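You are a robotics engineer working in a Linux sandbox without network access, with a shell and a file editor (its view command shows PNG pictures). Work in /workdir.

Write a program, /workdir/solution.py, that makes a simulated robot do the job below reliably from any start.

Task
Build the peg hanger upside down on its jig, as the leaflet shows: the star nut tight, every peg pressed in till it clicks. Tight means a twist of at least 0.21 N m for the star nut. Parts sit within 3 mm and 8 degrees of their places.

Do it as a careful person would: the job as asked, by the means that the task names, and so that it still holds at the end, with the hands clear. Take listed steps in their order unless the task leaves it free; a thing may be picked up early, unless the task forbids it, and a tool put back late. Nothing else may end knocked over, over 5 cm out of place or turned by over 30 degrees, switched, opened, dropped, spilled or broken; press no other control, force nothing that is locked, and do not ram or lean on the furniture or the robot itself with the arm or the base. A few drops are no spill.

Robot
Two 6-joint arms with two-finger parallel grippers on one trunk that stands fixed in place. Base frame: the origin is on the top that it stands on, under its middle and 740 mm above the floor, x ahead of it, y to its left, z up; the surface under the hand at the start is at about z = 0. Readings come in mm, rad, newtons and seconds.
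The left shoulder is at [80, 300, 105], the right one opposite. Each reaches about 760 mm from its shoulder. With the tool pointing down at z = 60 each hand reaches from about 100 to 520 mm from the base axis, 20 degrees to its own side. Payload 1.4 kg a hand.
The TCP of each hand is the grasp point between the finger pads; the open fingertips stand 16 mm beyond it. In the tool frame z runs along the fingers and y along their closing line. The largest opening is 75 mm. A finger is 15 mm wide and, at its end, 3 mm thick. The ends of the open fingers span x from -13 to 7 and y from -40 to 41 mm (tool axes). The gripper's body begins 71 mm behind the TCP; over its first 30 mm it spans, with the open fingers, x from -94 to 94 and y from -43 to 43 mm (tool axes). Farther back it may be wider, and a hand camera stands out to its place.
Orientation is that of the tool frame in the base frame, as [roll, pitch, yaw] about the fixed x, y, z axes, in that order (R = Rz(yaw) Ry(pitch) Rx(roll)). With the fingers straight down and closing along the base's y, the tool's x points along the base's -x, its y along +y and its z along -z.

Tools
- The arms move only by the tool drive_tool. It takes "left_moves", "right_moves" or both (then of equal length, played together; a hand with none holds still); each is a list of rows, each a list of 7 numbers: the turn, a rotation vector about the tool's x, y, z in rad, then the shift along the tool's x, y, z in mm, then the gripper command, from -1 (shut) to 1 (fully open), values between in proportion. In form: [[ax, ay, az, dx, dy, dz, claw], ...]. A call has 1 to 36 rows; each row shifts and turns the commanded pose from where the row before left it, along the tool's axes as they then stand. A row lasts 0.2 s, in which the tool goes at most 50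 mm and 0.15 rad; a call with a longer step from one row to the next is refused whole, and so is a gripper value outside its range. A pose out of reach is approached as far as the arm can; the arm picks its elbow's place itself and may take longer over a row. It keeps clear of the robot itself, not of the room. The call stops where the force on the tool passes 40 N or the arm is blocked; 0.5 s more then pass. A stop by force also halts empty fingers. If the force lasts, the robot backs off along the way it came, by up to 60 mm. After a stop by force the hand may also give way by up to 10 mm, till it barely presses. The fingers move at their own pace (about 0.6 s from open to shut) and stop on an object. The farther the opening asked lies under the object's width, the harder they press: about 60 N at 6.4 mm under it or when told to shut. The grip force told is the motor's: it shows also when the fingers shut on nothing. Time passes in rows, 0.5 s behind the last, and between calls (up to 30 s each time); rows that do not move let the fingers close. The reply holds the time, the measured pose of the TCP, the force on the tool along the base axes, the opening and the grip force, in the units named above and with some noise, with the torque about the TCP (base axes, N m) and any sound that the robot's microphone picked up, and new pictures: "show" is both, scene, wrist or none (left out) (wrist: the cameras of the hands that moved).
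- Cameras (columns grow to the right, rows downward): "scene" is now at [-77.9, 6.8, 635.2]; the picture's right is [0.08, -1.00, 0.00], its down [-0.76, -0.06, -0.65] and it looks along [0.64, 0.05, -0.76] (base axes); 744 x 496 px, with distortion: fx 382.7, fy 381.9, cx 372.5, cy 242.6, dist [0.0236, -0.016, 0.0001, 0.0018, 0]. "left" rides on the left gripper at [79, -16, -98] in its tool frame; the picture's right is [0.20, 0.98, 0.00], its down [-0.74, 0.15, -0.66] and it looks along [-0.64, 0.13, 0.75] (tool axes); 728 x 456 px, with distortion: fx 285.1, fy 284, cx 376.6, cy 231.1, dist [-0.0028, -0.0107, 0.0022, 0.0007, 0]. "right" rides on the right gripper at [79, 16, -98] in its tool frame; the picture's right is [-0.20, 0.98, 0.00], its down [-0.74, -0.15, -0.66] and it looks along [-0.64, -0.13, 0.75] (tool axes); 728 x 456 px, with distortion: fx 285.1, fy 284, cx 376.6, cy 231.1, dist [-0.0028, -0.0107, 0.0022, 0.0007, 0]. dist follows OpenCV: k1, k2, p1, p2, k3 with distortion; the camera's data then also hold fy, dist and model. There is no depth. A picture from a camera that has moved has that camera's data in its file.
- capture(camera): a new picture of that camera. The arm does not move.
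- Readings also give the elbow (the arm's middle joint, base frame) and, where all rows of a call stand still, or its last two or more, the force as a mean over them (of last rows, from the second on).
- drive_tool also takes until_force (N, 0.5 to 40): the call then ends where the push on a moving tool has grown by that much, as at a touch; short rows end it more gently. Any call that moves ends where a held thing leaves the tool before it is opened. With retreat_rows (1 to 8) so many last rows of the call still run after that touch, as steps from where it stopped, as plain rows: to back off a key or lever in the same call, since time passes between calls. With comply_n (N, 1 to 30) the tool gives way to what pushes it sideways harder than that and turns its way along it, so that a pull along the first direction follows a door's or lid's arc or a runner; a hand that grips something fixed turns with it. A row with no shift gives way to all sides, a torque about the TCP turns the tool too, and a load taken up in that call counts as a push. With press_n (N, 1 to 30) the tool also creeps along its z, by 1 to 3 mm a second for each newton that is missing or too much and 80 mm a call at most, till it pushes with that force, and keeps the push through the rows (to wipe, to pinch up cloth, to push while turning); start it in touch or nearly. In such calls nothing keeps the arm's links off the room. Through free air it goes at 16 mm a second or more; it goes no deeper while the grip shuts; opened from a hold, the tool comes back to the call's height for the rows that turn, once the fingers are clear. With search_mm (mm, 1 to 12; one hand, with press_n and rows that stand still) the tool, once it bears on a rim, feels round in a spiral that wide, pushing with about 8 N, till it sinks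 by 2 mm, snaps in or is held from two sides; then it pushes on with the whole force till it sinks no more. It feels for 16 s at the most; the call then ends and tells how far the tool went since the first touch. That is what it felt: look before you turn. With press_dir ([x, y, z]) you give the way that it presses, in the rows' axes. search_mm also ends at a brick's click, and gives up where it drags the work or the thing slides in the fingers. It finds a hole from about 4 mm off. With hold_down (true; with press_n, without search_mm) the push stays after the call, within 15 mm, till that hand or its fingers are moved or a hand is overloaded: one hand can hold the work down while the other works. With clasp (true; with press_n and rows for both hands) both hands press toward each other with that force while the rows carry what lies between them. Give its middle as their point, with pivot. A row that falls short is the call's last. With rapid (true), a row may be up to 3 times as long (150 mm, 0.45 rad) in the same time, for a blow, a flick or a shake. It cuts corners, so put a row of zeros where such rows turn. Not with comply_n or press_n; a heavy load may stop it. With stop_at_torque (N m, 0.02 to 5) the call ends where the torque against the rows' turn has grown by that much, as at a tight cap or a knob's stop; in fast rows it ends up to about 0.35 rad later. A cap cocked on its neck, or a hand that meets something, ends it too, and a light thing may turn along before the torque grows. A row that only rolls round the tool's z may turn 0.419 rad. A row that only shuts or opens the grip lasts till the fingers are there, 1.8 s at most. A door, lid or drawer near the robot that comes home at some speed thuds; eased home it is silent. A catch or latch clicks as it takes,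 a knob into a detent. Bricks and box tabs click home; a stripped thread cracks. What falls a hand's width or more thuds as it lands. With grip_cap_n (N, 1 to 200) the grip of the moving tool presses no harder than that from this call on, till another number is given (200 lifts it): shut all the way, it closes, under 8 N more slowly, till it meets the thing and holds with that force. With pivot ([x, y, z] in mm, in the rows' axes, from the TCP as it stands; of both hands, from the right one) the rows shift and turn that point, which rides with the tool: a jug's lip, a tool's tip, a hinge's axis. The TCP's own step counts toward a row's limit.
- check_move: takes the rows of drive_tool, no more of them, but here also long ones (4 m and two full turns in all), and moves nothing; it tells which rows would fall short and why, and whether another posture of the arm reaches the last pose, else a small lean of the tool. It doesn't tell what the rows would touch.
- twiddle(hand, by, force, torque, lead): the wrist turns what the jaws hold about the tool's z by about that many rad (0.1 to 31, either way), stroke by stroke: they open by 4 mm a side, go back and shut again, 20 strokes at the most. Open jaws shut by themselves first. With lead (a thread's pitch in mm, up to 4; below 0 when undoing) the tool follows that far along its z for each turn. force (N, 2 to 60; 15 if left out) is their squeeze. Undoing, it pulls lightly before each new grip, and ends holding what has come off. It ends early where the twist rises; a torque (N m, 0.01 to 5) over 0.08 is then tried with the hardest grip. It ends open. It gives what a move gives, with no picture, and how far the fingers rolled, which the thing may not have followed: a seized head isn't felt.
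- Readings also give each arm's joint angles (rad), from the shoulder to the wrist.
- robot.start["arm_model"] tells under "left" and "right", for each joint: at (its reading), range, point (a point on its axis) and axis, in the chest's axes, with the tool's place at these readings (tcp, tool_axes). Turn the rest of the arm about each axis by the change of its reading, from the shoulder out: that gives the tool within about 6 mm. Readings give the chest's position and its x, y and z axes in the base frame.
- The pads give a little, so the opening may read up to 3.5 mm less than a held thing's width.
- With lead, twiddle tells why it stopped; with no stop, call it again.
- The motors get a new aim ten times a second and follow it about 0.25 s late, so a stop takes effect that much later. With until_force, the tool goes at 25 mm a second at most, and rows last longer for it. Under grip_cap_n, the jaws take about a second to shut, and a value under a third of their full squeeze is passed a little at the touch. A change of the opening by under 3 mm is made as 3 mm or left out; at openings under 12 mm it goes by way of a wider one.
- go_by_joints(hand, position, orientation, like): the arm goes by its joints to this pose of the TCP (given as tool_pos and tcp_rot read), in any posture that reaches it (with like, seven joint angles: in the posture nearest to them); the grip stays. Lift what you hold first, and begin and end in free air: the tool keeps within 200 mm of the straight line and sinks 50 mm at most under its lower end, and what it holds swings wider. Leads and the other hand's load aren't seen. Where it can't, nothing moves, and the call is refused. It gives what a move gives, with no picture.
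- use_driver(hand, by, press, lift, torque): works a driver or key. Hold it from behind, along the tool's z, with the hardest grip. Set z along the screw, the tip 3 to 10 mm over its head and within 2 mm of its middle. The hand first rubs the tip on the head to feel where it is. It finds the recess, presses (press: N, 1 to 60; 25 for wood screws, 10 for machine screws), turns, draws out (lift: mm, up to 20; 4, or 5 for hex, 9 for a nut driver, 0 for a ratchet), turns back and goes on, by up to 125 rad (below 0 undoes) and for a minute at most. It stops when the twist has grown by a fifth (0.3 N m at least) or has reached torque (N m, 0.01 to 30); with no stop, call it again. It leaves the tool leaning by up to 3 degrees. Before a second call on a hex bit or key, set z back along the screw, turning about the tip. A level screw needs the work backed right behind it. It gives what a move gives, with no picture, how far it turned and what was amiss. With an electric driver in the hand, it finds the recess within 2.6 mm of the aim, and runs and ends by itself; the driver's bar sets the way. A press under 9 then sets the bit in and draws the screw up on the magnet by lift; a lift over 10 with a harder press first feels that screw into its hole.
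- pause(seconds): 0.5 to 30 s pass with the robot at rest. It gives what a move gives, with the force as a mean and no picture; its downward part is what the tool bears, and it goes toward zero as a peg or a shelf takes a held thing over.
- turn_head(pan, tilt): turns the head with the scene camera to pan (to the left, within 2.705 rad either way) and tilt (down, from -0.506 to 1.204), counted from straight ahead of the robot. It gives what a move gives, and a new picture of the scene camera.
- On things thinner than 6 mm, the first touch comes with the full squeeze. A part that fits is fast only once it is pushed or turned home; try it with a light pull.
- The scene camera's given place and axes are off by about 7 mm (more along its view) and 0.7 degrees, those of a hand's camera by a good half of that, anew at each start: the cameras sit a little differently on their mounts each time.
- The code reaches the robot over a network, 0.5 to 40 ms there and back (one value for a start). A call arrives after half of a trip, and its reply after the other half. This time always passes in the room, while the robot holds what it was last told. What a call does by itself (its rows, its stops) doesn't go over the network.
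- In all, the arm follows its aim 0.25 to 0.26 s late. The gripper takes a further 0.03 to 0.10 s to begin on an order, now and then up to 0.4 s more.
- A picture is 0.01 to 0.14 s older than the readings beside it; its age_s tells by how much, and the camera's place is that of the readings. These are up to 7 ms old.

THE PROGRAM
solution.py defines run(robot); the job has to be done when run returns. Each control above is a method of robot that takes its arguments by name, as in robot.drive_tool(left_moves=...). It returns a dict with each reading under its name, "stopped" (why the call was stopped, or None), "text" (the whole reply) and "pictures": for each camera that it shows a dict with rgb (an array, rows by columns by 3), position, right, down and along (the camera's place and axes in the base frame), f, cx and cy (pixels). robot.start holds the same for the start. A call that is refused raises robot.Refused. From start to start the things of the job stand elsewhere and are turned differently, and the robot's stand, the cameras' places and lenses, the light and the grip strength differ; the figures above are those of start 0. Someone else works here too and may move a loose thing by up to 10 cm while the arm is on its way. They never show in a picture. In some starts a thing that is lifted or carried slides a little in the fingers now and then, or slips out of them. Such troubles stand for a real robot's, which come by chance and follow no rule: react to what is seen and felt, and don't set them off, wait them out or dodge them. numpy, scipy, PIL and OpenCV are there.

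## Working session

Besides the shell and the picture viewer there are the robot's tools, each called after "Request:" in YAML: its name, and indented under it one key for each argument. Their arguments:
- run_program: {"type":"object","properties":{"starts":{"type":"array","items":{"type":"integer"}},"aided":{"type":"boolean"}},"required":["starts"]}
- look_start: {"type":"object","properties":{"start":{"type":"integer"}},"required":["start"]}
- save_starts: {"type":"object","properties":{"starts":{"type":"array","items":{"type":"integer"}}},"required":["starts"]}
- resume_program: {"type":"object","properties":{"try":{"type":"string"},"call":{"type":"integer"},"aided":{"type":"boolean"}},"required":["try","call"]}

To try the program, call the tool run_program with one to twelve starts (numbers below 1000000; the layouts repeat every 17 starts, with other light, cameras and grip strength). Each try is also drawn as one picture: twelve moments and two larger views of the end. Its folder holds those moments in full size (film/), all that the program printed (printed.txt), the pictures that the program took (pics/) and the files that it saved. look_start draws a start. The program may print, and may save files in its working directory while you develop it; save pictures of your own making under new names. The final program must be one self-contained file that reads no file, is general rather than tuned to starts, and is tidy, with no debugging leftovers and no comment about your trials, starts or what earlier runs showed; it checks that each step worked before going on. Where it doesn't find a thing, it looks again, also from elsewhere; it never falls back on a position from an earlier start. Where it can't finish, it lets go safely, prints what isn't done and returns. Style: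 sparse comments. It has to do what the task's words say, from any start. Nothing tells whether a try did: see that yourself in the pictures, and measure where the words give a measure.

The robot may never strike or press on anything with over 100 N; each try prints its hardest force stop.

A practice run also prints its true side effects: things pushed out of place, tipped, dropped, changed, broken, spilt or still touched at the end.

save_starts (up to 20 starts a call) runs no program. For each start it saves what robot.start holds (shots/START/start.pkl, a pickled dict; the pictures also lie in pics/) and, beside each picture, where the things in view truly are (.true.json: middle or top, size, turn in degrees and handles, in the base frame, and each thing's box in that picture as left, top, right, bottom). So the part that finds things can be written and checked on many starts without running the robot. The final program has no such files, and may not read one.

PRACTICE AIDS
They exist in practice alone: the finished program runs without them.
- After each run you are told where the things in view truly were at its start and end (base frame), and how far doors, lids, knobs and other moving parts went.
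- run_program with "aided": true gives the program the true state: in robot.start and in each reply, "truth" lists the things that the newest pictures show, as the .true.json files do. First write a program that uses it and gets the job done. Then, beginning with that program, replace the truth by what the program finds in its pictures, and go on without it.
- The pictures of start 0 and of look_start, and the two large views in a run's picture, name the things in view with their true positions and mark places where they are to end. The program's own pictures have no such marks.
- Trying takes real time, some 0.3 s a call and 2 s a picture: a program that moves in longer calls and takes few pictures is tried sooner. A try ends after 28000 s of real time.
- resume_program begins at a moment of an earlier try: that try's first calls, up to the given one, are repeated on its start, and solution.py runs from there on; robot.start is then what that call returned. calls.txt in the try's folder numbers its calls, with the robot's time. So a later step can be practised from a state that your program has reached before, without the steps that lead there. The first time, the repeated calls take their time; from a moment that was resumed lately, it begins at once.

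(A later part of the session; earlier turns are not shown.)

Request:
run_program:
  starts: [0]

```text
start 0: the program ran to its end; ended at 119 s after 84 calls; force stops 0; side effects: none; picture: runs/004_start0/film.png
truly, at the start (base frame, mm): hanger arm middle [262.0, 235.0, 9.0], turned 8.0 degrees; hanger arm middle [332.0, 318.0, 9.0], turned 25.0 degrees; hanger arm middle [323.0, 397.0, 9.0], turned -178.0 degrees; hanger arm middle [254.0, 465.0, 9.0], turned -10.0 degrees; lock disc middle [459.0, 315.0, 9.0], turned -89.0 degrees; large yellow peg middle [167.0, -239.0, 43.0], turned -92.0 degrees; small red peg middle [169.0, -187.0, 34.0], turned -92.0 degrees; large yellow peg middle [221.0, -189.0, 43.0], turned -92.0 degrees; small red peg middle [165.0, -290.0, 34.0], turned -92.0 degrees; large yellow peg middle [273.0, -191.0, 43.0], turned -92.0 degrees; small red peg middle [219.0, -241.0, 34.0], turned -92.0 degrees; large yellow peg middle [269.0, -295.0, 43.0], turned -92.0 degrees; small red peg middle [271.0, -243.0, 34.0], turned -92.0 degrees; star nut middle [405.0, -138.0, 17.0], turned -66.0 degrees; green peg middle [217.0, -293.0, 39.0], turned -92.0 degrees; peg stand middle [219.0, -241.0, 8.0], turned -92.0 degrees
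truly, at the end (base frame, mm): hanger arm middle [262.0, 235.0, 9.0], turned 8.0 degrees; hanger arm middle [332.0, 318.0, 9.0], turned 25.0 degrees; hanger arm middle [323.0, 397.0, 9.0], turned -178.0 degrees; hanger arm middle [254.0, 465.0, 9.0], turned -10.0 degrees; lock disc middle [459.0, 315.0, 9.0], turned -89.0 degrees; large yellow peg middle [167.0, -239.0, 43.0], turned -92.0 degrees; small red peg middle [169.0, -187.0, 34.0], turned -92.0 degrees; large yellow peg middle [221.0, -189.0, 43.0], turned -92.0 degrees; small red peg middle [165.0, -290.0, 34.0], turned -92.0 degrees; large yellow peg middle [331.0, -194.0, 8.0], turned -28.0 degrees; small red peg middle [219.0, -241.0, 34.0], turned -92.0 degrees; large yellow peg middle [269.0, -295.0, 43.0], turned -92.0 degrees; small red peg middle [271.0, -243.0, 34.0], turned -92.0 degrees; star nut middle [405.0, -138.0, 17.0], turned -66.0 degrees; green peg middle [217.0, -293.0, 39.0], turned -92.0 degrees; peg stand middle [219.0, -241.0, 8.0], turned -92.0 degrees
.  1. -9. -8.] F [1.6, 0.6, -0.1] None 
64 right t 100.0 cmd [ 347. -300.  170.] err [ 0.6 -0.4  0.1] dq [ 2.  4. -4.  1. -8. -6.] F [0.0, 0.9, -1.5] None 
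65 right t 100.9 cmd [ 347.  -301.5  170. ] err [ 0.6  0.3 -0.1] dq [ 5.  3. -3.  1. -8. -6.] F [-0.2, 0.6, 0.0] None 
66 right t 101.8 cmd [ 347. -303.  170.] err [0.6 0.3 0. ] dq [ 5.  3. -3.  1. -8. -6.] F [-0.5, 0.0, -0.3] None 
67 right t 102.8 cmd [ 347.  -303.   171.5] err [-0.2  0.3 -1.7] dq [ 5.  1.  5. -3. -8. -6.] F [0.6, 1.4, -1.0] None 
68 right t 103.7 cmd [ 347. -303.  173.] err [ 0.2  0.4 -0.7] dq [ 5.  1.  1. -1. -9. -6.] F [-0.1, 0.5, -0.2] None 
69 right t 104.7 cmd [ 347.  -303.   174.5] err [0.2 0.3 0. ] dq [ 4.  0.  0. -1. -7. -5.] F [-0.7, 0.8, -0.8] None 
70 right t 105.6 cmd [ 347. -303.  176.] err [-0.3  0.4 -0.9] dq [ 5.  0.  3. -1. -9. -6.] F [-0.9, -0.1, -1.8] None 
71 right t 106.5 cmd [ 347.  -303.   177.5] err [-0.3  0.3 -0.4] dq [ 5. -2.  4. -2. -8. -6.] F [-1.8, 0.4, -1.2] None 
72 right t 107.5 cmd [ 347. -303.  179.] err [-0.5  0.4 -0.8] dq [ 5. -3.  6. -4. -9. -6.] F [-1.8, 0.9, -1.8] None 
73 right t 108.4 cmd [ 347.  -303.   180.5] err [-0.7  0.3  0. ] dq [ 5. -4.  4. -1. -8. -6.] F [-2.6, 0.3, -3.0] None 
74 right t 109.3 cmd [ 347. -303.  182.] err [-0.8  0.2  0.1] dq [ 5. -4.  4. -1. -8. -6.] F [-0.8, 0.3, -1.1] None 
75 right t 110.3 cmd [ 347.  -303.   180.5] err [-0.8  0.2  1.5] dq [ 5. -3. -3.  5. -8. -6.] F [-0.2, 1.8, 0.0] None 
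76 right t 111.2 cmd [ 347. -303.  179.] err [-0.7 -0.5  2.5] dq [ 2. -2. -8.  8. -7. -3.] F [0.7, 0.5, 1.4] None 
77 right t 112.2 cmd [ 347.  -303.   177.5] err [-0.7 -0.8  1.5] dq [ 1. -1. -5.  7. -7. -2.] F [0.5, 0.4, 0.9] None 
78 right t 113.1 cmd [ 347. -303.  176.] err [-1.2 -0.7  0.5] dq [ 1. -1. -2.  6. -7. -2.] F [0.1, 0.2, 1.0] None 
79 right t 114.0 cmd [ 347.  -303.   174.5] err [-0.7 -0.1  1. ] dq [ 3.  1. -6.  8. -7. -4.] F [0.9, 0.3, 2.8] None 
80 right t 115.0 cmd [ 347. -303.  173.] err [-0.5 -0.5  1. ] dq [ 2.  2. -6.  8. -7. -3.] F [0.6, 0.1, 1.2] None 
81 right t 115.9 cmd [ 347.  -303.   171.5] err [-0.7 -0.2 -0.1] dq [ 3.  2. -3.  6. -8. -4.] F [1.0, 0.6, 1.0] None 
82 right t 116.9 cmd [ 347. -303.  170.] err [-0.3 -0.6  1. ] dq [ 1.  3. -7.  8. -7. -3.] F [1.7, 0.9, 0.3] None 
83 right t 117.8 cmd [ 347.  -303.   168.5] err [-0.2 -0.4 -0.1] dq [ 2.  4. -4.  5. -7. -3.] F [1.6, 0.7, 0.6] None 
84 right t 118.8 cmd [ 347. -303.  167.] err [-0.2 -0.3 -0.2] dq [ 3.  6. -6.  7. -7. -4.] F [2.0, 0.9, 0.1] None
```

```bash
cd /workdir; head -63 runs/004_start0/printed.txt | cut -c1-150; ls runs/004_start0/pics/*.png | tr '\n' ' '; cat > dev/mont.py <<'EOF'
import sys,cv2,numpy as np
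# mont.py out cols scale [rot] files...
out,cols,sc=sys.argv[1],int(sys.argv[2]),float(sys.argv[3]); fs=sys.argv[4:]
rot = fs[0]=='rot'
if rot: fs=fs[1:]
ims=[]
for f in fs:
    im=cv2.imread(f)
    if rot: im=im[::-1,::-1].copy()
    im=cv2.resize(im,None,fx=sc,fy=sc,interpolation=cv2.INTER_CUBIC if sc>1 else cv2.INTER_AREA)
    cv2.putText(im,f.split('/')[-1][:-4],(4,16),0,0.55,(0,255,255),1); ims.append(im)
H=max(i.shape[0] for i in ims); W=max(i.shape[1] for i in ims)
ims=[cv2.copyMakeBorder(i,0,H-i.shape[0],0,W-i.shape[1],0) for i in ims]
while len(ims)%cols: ims.append(np.zeros_like(ims[0]))
cv2.imwrite(out,np.vstack([np.hstack(ims[i:i+cols]) for i in range(0,len(ims),cols)]))
EOF
P=runs/004_start0/pics; python3 dev/mont.py /tmp/m.png 2 1 rot $(ls $P/0*_left.png | sed -n 4,9p)
```

```text
1 left t 2.4 cmd [390. 296. 230.] err [-0.6  0.3 -1.4] dq [ 3.  1.  3.  1. -4. -1.] F [-1.8, 0.8, -2.0] None 
2 left t 4.7 cmd [380. 100. 260.] err [-1.8  1.  -0.6] dq [-2. -5.  5.  4.  5.  8.] F [-1.2, 0.9, -1.9] None 
3 left t 6.7 cmd [500. 150. 270.] err [-1.8 -0.9  1.9] dq [-4. -8.  6. -3.  2. -4.] F [0.6, -0.7, 2.2] None 
4 left t 8.2 cmd [560. 200. 230.] err [-1.6 -1.6 -0.5] dq [-3. -4.  6. -0. -3. -4.] F [-1.0, -0.6, -0.3] None 
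5 left t 10.0 cmd [560. 100. 230.] err [-1.3  1.4  0.2] dq [  0. -11.  18. -12.   4.   0.] F [-2.2, 1.4, -2.1] None 
6 left t 11.5 cmd [560.  10. 230.] err [-1.2  2.1  0.7] dq [  1. -16.  26. -14.  -1.  -8.] F [-2.8, 2.8, -1.9] None 
7 left t 12.9 cmd [530.  10. 180.] err [ 1.4  1.4 -4.6] dq [ 2.  9.  0. -0.  4. -6.] F [2.6, -2.2, 1.7] None 
8 left t 14.4 cmd [530. 100. 180.] err [ 0.   0.2 -2.9] dq [-3.  3.  5. -3. 10.  3.] F [1.3, -1.3, 1.2] None 
9 left t 16.0 cmd [530. 190. 180.] err [ 0.  -0.1 -2. ] dq [-4.  4. -0.  1. 11.  4.] F [1.3, -0.8, 1.8] None 
10 left t 18.5 cmd [350.  70. 220.] err [0.2 2.  0. ] dq [ 2. -3.  2.  2.  4. -5.] F [0.3, 0.9, -1.0] None 
11 left t 19.9 cmd [340.  60. 180.] err [-0.1  2.3  0.4] dq [ 2. -8.  9. -3.  4. -4.] F [-1.2, 1.8, -1.0] None 
12 left t 21.8 cmd [340.  60. 170.] err [-0.3  0.1 -0.6] dq [-1.  5. -6.  8.  3.  2.] F [1.2, -1.3, 0.6] None 
13 left t 24.8 cmd [340.  60. 170.] err [-0.4  1.1 -0.4] dq [-0. -7. 11. -7.  2. -6.] F [-0.3, 1.9, -1.3] None 
14 left t 27.7 cmd [330. 330. 200.] err [-1.8 -0.3  0.8] dq [-3. -9.  5.  1.  5.  4.] F [-1.5, -0.5, -0.6] None 
15 left t 29.7 cmd [332. 318.  60.] err [-0.4  1.   2.3] dq [ 3. -8. -1.  4. -0. -6.] F [-0.5, 0.9, 0.7] None 
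16 left t 31.4 cmd [332. 318.  40.] err [0.8 1.2 0.9] dq [ 3.  2. -4.  1.  2. -3.] F [1.7, 0.1, 0.4] None 
17 left t 34.8 cmd [332. 318.  50.] err [-2.4  0.9 -0.4] dq [  1. -13.  15.  -8.   4.  -7.] F [-1.7, -0.6, -0.4] None 
18 left t 38.7 cmd [459. 315.  60.] err [-0.7  1.5  1.2] dq [ 0. -9.  9. -6. 10.  5.] F [-2.2, 0.0, 0.0] None 
19 left t 40.7 cmd [459. 315.  50.] err [-0.5  0.4 -0.2] dq [ 2. -1.  2. -1. -2. -4.] F [2.1, -0.5, -0.6] None 
20 left t 43.0 cmd [350. 400. 200.] err [-0.9  0.4 -0.2] dq [ 2. -4.  5. -3.  0. -0.] F [-1.5, -1.6, -1.7] None 
21 right t 45.0 cmd [ 395. -296.  170.] err [ 0.5 -0.3  0.4] dq [-2.  5. -8.  6.  2.  1.] F [1.9, 0.1, 1.2] None 
22 right t 46.7 cmd [ 405. -138.  150.] err [-1.6 -1.7  0.3] dq [-2. -5.  4.  4. -1.  1.] F [-5.1, -2.8, -2.7] None 
23 right t 48.5 cmd [ 405. -138.   55.] err [-0.2 -0.4  2.9] dq [-1. -7. -2.  5.  1.  1.] F [0.3, 0.0, 1.4] None 
24 right t 50.8 cmd [ 405. -138.   50.] err [18.  14.3 40.1] dq [  2. -30. -27. -92.  21. -25.] F [0.8, 0.0, 5.1] None 
25 right t 52.9 cmd [ 405. -138.  150.] err [-1.5  0.3  0.3] dq [ 4. -6.  7. -2. -2.  4.] F [-7.0, -4.5, -4.6] None 
26 right t 55.2 cmd [ 240. -240.  170.] err [1.3 0.8 0.6] dq [ 3.  8. -7.  1. -2. -2.] F [0.6, 0.9, 1.8] None 
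27 right t 56.5 cmd [ 260. -240.  120.] err [0.7 0.3 1.8] dq [ -0.   5. -10.   6.  -0.  -4.] F [0.0, 0.3, 1.2] None 
28 right t 59.7 cmd [ 270. -240.  120.] err [-1.  -0.5 -0.8] dq [ 0.  1.  2.  3. -2.  3.] F [-3.8, -0.2, -2.2] None 
29 right t 65.2 cmd [ 270. -240.  120.] err [-0.6 -0.4 -0.7] dq [-1. -3.  5. -2.  1.  3.] F [0.2, -1.6, -0.8] None 
30 right t 68.0 cmd [ 350. -300.  170.] err [ 0.2 -0.2  0.3] dq [ 2.  1. -2.  1. -7. -7.] F [-0.1, 1.2, -1.5] None 
31 right t 68.9 cmd [ 351.5 -300.   170. ] err [-1.  -0.2  0.3] dq [ 3. -3.  1.  2. -8. -4.] F [-2.6, -1.0, -2.0] None 
32 right t 69.9 cmd [ 353. -300.  170.] err [-0.9 -0.2  0.8] dq [ 3. -3. -1.  4. -8. -4.] F [-1.4, 0.5, -1.0] None 
33 right t 70.8 cmd [ 354.5 -300.   170. ] err [-1.9 -0.3  0. ] dq [ 3. -6.  5.  3. -7. -4.] F [-1.4, 0.0, -0.6] None 
34 right t 71.8 cmd [ 356. -300.  170.] err [-1.2 -0.2  0.6] dq [ 3. -3. -0.  4. -7. -2.] F [-1.7, -0.4, -1.5] None 
35 right t 72.7 cmd [ 357.5 -300.   170. ] err [-1.9 -0.1 -0.4] dq [ 3. -2.  2.  5. -7. -2.] F [-2.0, -0.9, 0.1] None 
36 right t 73.6 cmd [ 359. -300.  170.] err [-2.   0.  -0.2] dq [ 3. -3.  2.  6. -7. -3.] F [-1.6, 1.1, -0.6] None 
37 right t 74.6 cmd [ 360.5 -300.   170. ] err [-2.3  0.1  0.2] dq [ 4. -5.  3.  6. -7. -3.] F [-1.8, 0.0, -1.0] None 
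38 right t 75.5 cmd [ 362. -300.  170.] err [-1.7 -0.4  0.1] dq [ 2. -3.  2.  5. -7. -3.] F [-1.5, 0.5, -0.7] None 
39 right t 76.5 cmd [ 360.5 -300.   170. ] err [-0.3 -0.3  0.1] dq [ 2.  0. -1.  2. -6. -2.] F [0.7, 0.1, 0.7] None 
40 right t 77.4 cmd [ 359. -300.  170.] err [ 0.8 -0.3 -0.1] dq [ 3.  6. -6.  3. -7. -4.] F [0.7, 0.5, 0.6] None 
41 right t 78.3 cmd [ 357.5 -300.   170. ] err [ 0.7 -0.3  0.1] dq [ 3.  4. -4.  2. -7. -4.] F [1.4, 0.6, -0.7] None 
42 right t 79.3 cmd [ 356. -300.  170.] err [ 1.5 -0.4  0.4] dq [ 2.  7. -8.  2. -7. -3.] F [2.1, 0.3, 0.7] None 
43 right t 80.2 cmd [ 354.5 -300.   170. ] err [ 1.  -0.5  0. ] dq [ 2.  4. -4. -0. -7. -3.] F [1.7, 0.9, 0.6] None 
44 right t 81.2 cmd [ 353. -300.  170.] err [ 1.3 -0.7  0.1] dq [ 1.  5. -5.  0. -7. -2.] F [1.4, -0.2, 0.6] None 
45 right t 82.1 cmd [ 351.5 -300.   170. ] err [ 1.4 -0.4  0.2] dq [ 2.  6. -6.  0. -7. -3.] F [1.4, 1.2, 0.9] None 
46 right t 83.0 cmd [ 350. -300.  170.] err [ 1.8 -0.3  0.3] dq [ 3.  5. -5. -2. -7. -4.] F [2.2, 0.9, 0.0] None 
47 right t 84.0 cmd [ 348.5 -300.   170. ] err [ 2.4 -0.5  0.3] dq [ 2.  6. -5. -4. -7. -3.] F [1.1, 0.6, 0.9] None 
48 right t 84.9 cmd [ 347. -300.  170.] err [2.1 0.  0.9] dq [ 4.  3. -5. -4. -7. -4.] F [0.4, -0.1, 0.6] None 
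49 right t 85.8 cmd [ 347.  -298.5  170. ] err [ 1.9 -0.2  0.6] dq [ 2.  4. -5. -3. -4. -2.] F [0.9, -0.5, 0.9] None 
50 right t 86.8 cmd [ 347. -297.  170.] err [ 1.9 -1.   0.8] dq [-2.  4. -6. -2. -2.  3.] F [1.4, -0.5, 0.7] None 
51 right t 87.7 cmd [ 347.  -295.5  170. ] err [ 1.8 -1.   0.8] dq [-3.  4. -5. -2.  0.  4.] F [1.0, -0.5, 0.7] None 
52 right t 88.7 cmd [ 347. -294.  170.] err [ 1.8 -1.1  0.7] dq [-5.  4. -5. -2.  3.  6.] F [0.4, -1.2, 0.5] None 
53 right t 89.6 cmd [ 347.  -292.5  170. ] err [ 1.7 -0.6  0.8] dq [-3.  3. -5. -2.  2.  4.] F [0.9, -0.3, -0.8] None 
54 right t 90.5 cmd [ 347. -291.  170.] err [ 1.3 -0.5 -0.1] dq [-3.  3. -2. -3.  2.  4.] F [1.7, -0.4, 0.5] None 
55 right t 91.5 cmd [ 347.  -289.5  170. ] err [ 1.1 -0.1 -0.1] dq [-1.  2. -1. -3.  2.  2.] F [1.2, -0.2, 0.3] None 
56 right t 92.4 cmd [ 347. -288.  170.] err [ 1.2 -0.6 -0.1] dq [-3.  3. -1. -3.  2.  4.] F [0.4, -1.3, -0.4] None 
57 right t 93.4 cmd [ 347.  -289.5  170. ] err [ 1.1  0.2 -0.1] dq [ 0.  3. -1. -3.  1.  0.] F [0.6, 0.5, 0.2] None 
58 right t 94.3 cmd [ 347. -291.  170.] err [ 1.3  1.2 -0.1] dq [ 5.  3. -2. -3. -3. -6.] F [0.5, 0.8, 0.3] None 
59 right t 95.2 cmd [ 347.  -292.5  170. ] err [0.6 0.3 0. ] dq [ 2.  3. -2.  0. -3. -4.] F [1.1, 0.2, 0.8] None 
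60 right t 96.2 cmd [ 347. -294.  170.] err [0.6 0.1 0.2] dq [ 3.  4. -4.  2. -5. -4.] F [0.8, 0.5, -1.0] None 
61 right t 97.1 cmd [ 347.  -295.5  170. ] err [ 0.5 -0.5 -0.1] dq [ 1.  3. -2.  1. -5. -4.] F [0.1, 1.0, -0.4] None 
62 right t 98.1 cmd [ 347. -297.  170.] err [0.7 0.2 0.1] dq [ 5.  4. -4.  2. -9. -8.] F [-0.5, 0.7, -1.0] None 
63 right t 99.0 cmd [ 347.  -298.5  170. ] err [ 0.6  0.3 -0.1] dq [ 5.  3. -3.  1. -9. -8.] F [1.6, 0.6, -0.1] None 
runs/004_start0/pics/000_left.png runs/004_start0/pics/000_right.png runs/004_start0/pics/000_scene.png runs/004_start0/pics/001_left.png runs/004_start0/pics/002_left.png runs/004_start0/pics/003_left.png runs/004_start0/pics/005_left.png runs/004_start0/pics/006_left.png runs/004_start0/pics/007_left.png runs/004_start0/pics/008_left.png runs/004_start0/pics/010_left.png runs/004_start0/pics/011_left.png runs/004_start0/pics/012_left.png runs/004_start0/pics/014_left.png runs/004_start0/pics/015_left.png runs/004_start0/pics/016_left.png runs/004_start0/pics/018_left.png runs/004_start0/pics/019_left.png runs/004_start0/pics/020_left.png runs/004_start0/pics/022_left.png runs/004_start0/pics/023_left.png runs/004_start0/pics/025_left.png runs/004_start0/pics/026_left.png runs/004_start0/pics/027_right.png runs/004_start0/pics/030_right.png runs/004_start0/pics/031_right.png runs/004_start0/pics/034_right.png runs/004_start0/pics/035_right.png runs/004_start0/pics/037_right.png runs/004_start0/pics/038_right.png 
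```

View /tmp/m.png

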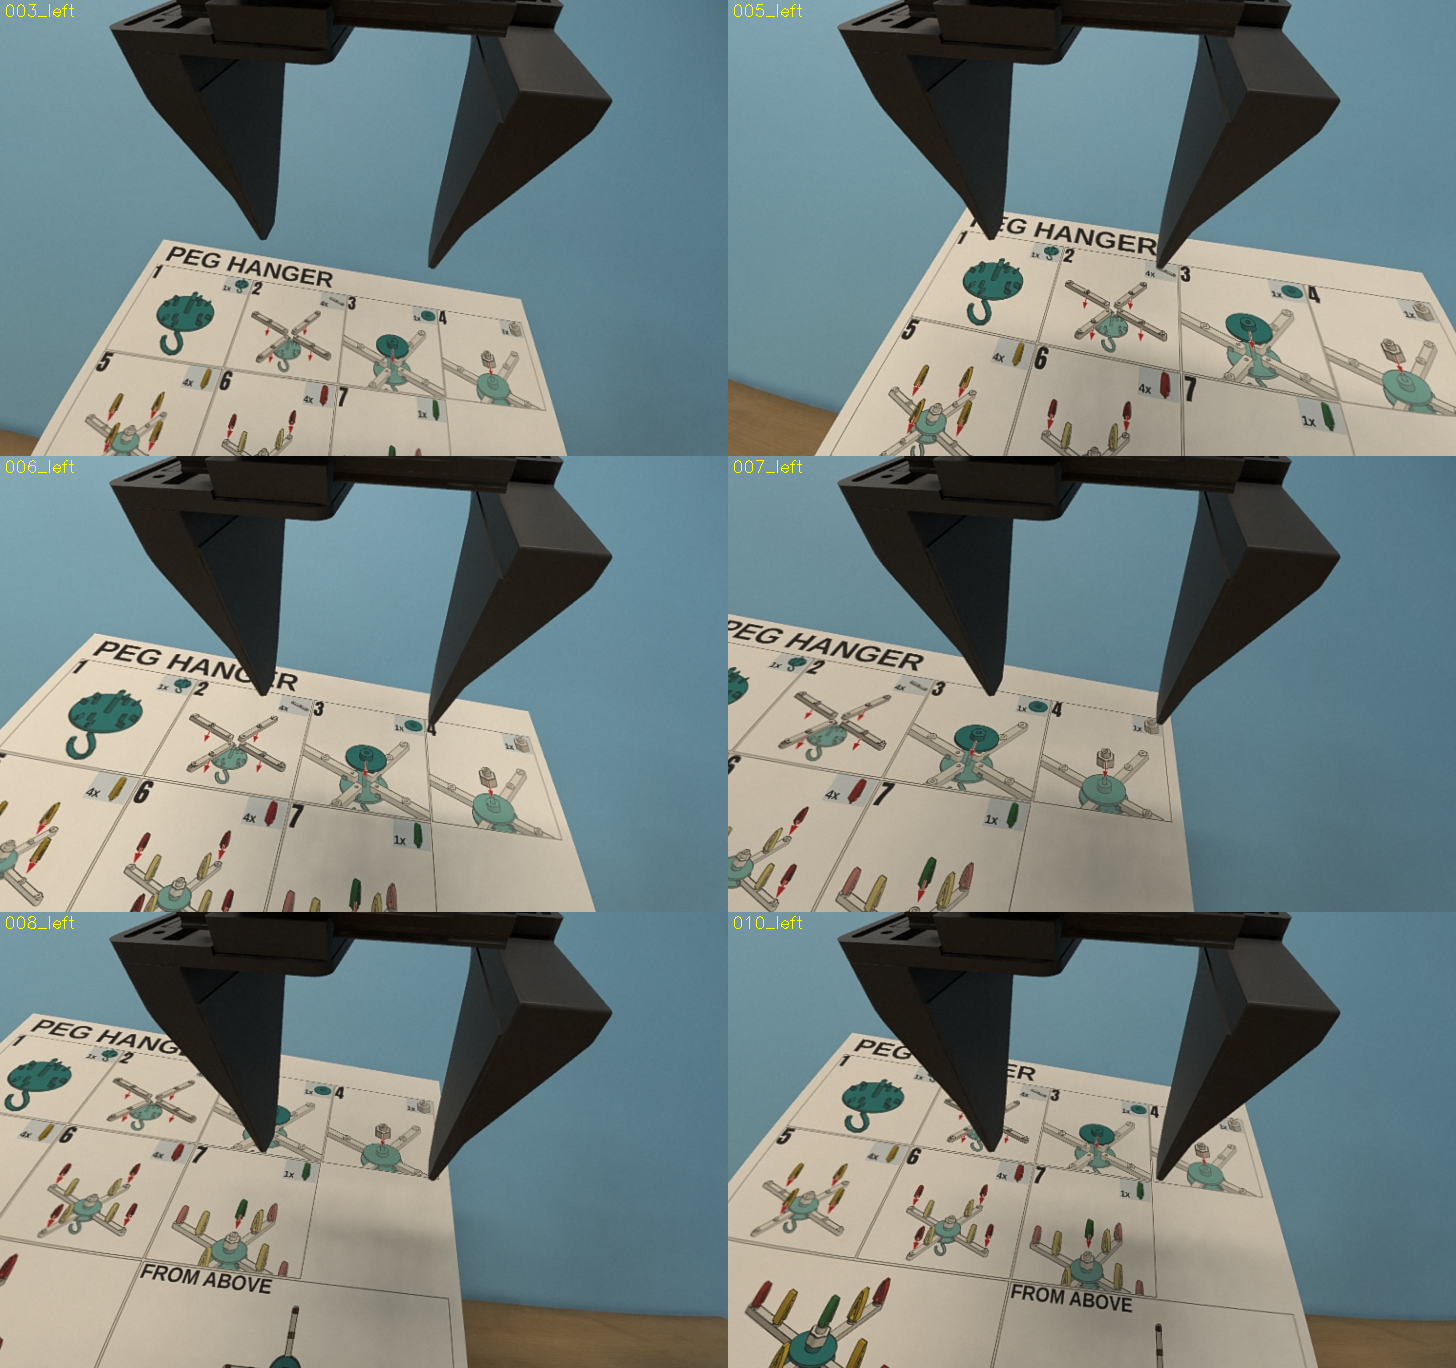

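```bash
cd /workdir; P=runs/004_start0/pics; python3 dev/mont.py /tmp/m.png 2 1 rot $P/0{12,14,15,16,19,20}_left.png;  python3 dev/mont.py /tmp/m2.png 2 1 rot $P/0{22,23}_left.png $P/0{30,35,37,38}_right.png
```

```text
(no output)
```

View /tmp/m.png

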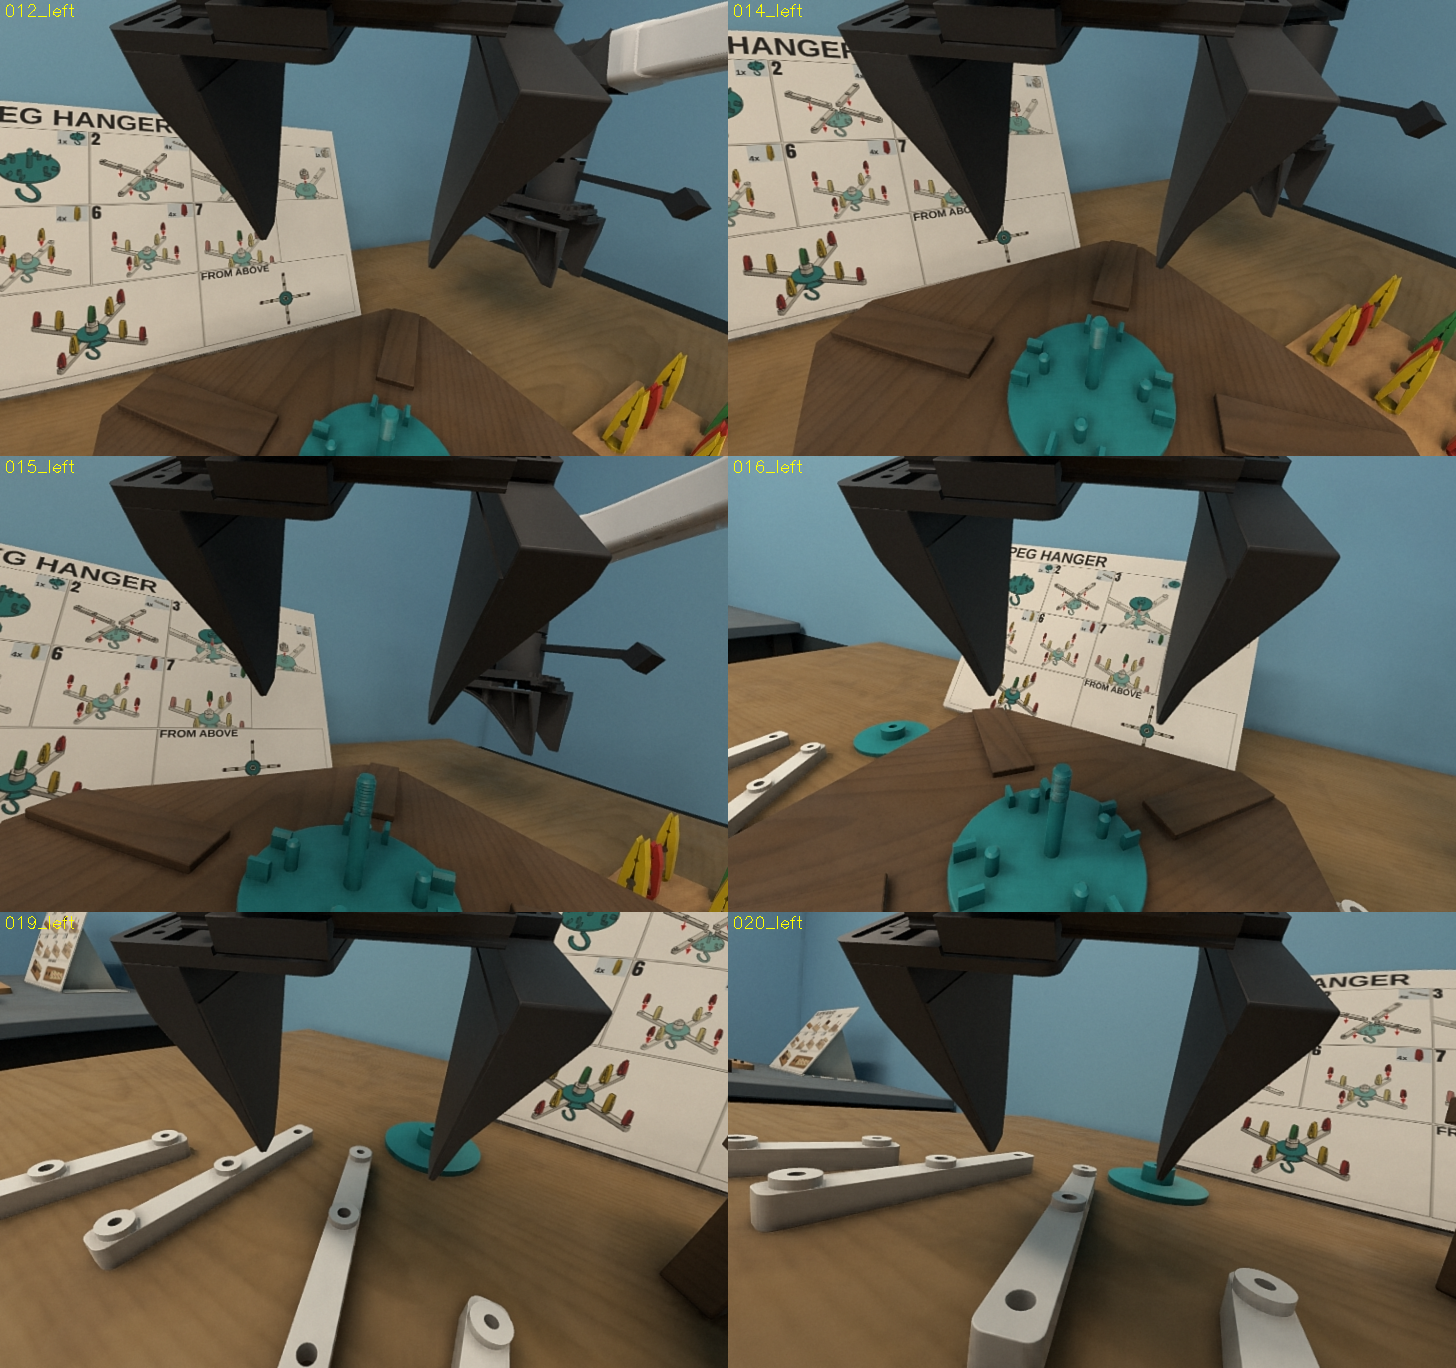

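View /tmp/m2.png

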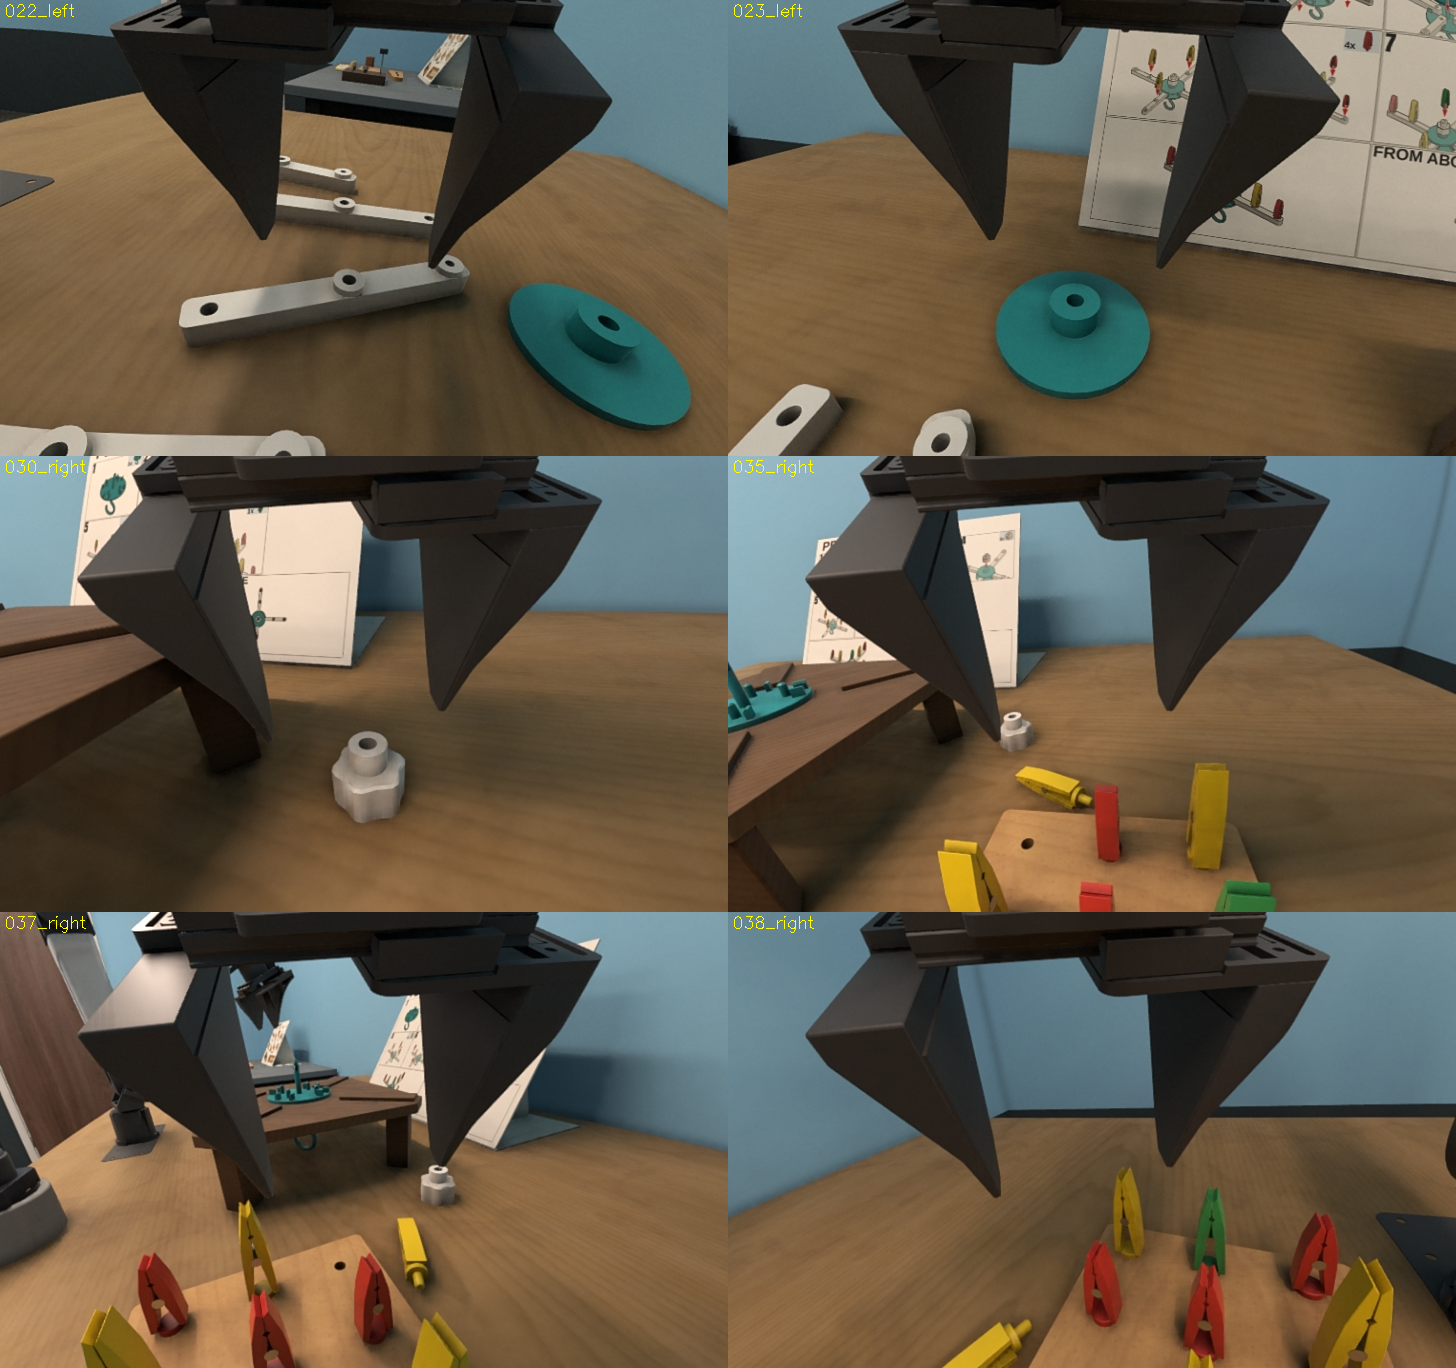

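```bash
cd /workdir; cat > dev/crop.py <<'EOF'
import sys,cv2,numpy as np
# crop.py out cols scale  file:x,y,w,h ...   (coords in the 180-rotated picture for hand cameras)
out,cols,sc=sys.argv[1],int(sys.argv[2]),float(sys.argv[3]); ims=[]
for a in sys.argv[4:]:
    f,b=a.split(':'); x,y,w,h=map(int,b.split(','))
    im=cv2.imread(f)
    if 'left' in f or 'right' in f: im=im[::-1,::-1]
    im=cv2.resize(im[y:y+h,x:x+w],None,fx=sc,fy=sc,interpolation=cv2.INTER_CUBIC)
    im=(255*(im/255.)**0.75).astype(np.uint8); ims.append(im)
H=max(i.shape[0] for i in ims); W=max(i.shape[1] for i in ims)
ims=[cv2.copyMakeBorder(i,0,H-i.shape[0],0,W-i.shape[1],0) for i in ims]
while len(ims)%cols: ims.append(np.zeros_like(ims[0]))
cv2.imwrite(out,np.vstack([np.hstack(ims[i:i+cols]) for i in range(0,len(ims),cols)]))
EOF
P=runs/004_start0/pics; python3 dev/crop.py /tmp/m.png 2 3.5 $P/016_left.png:215,296,210,160 $P/015_left.png:235,296,210,160 $P/035_right.png:270,240,210,160 $P/038_right.png:380,296,210,160
```

```text
(no output)
```

View /tmp/m.png

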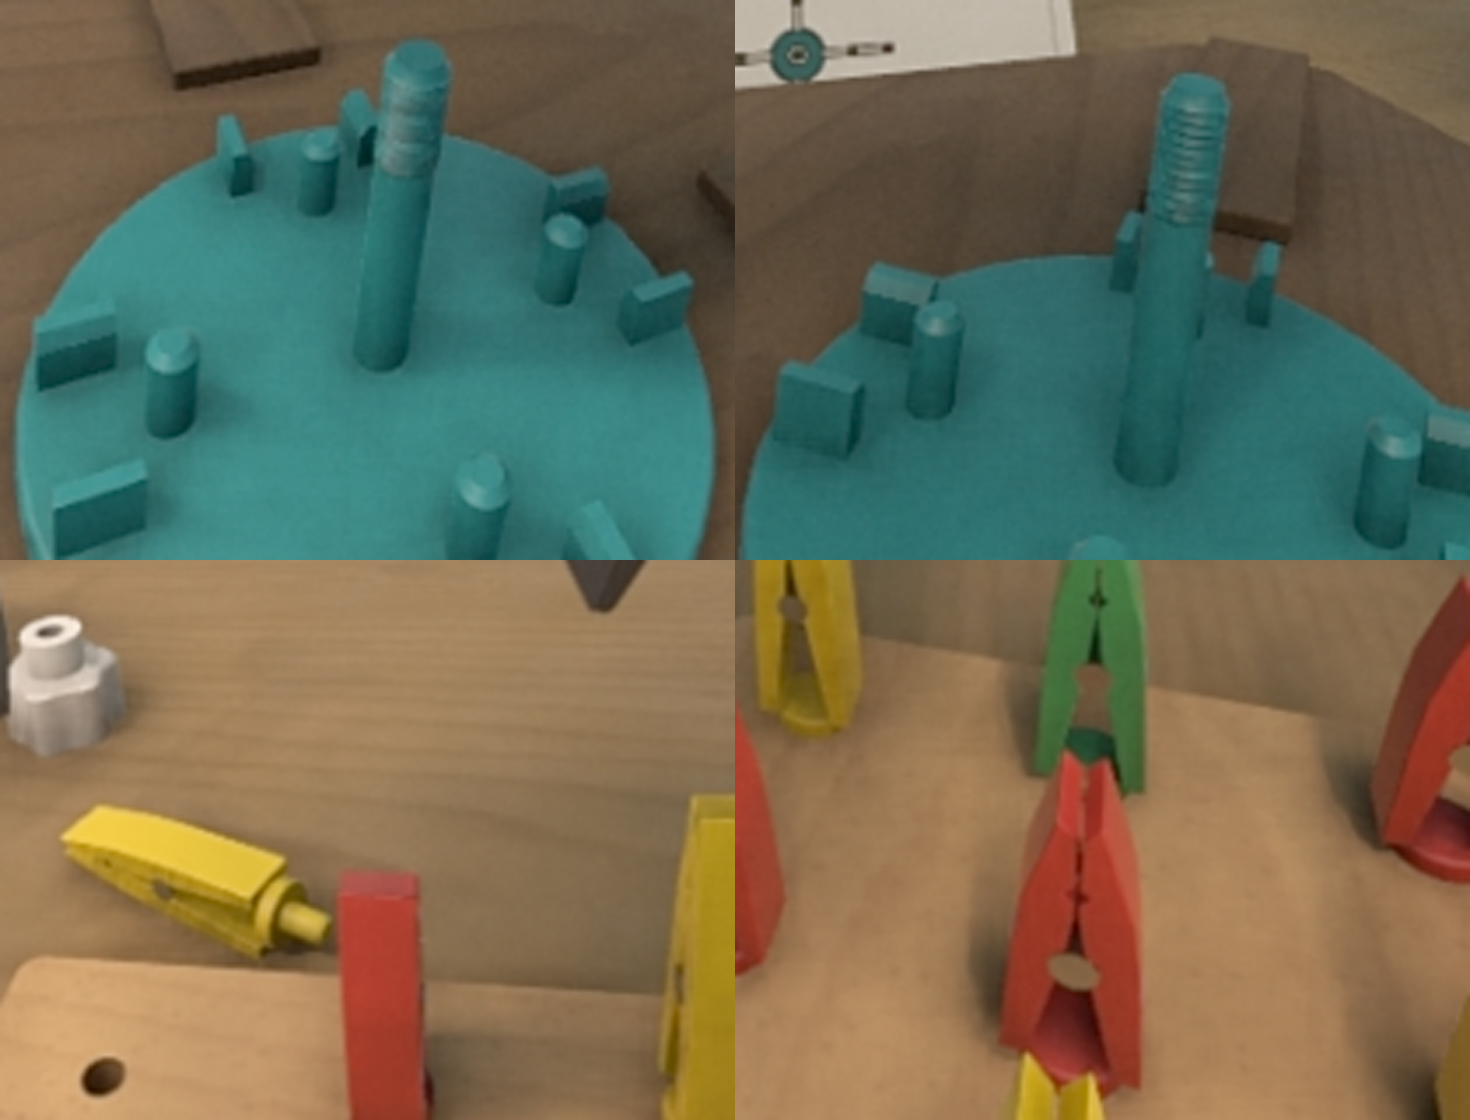

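```bash
cd /workdir; P=runs/004_start0/pics; python3 dev/crop.py /tmp/m.png 2 4.2 $P/010_left.png:5,335,170,121 $P/011_left.png:0,290,170,166 $P/005_left.png:110,355,170,101 $P/008_left.png:160,270,170,110
```

```text
(no output)
```

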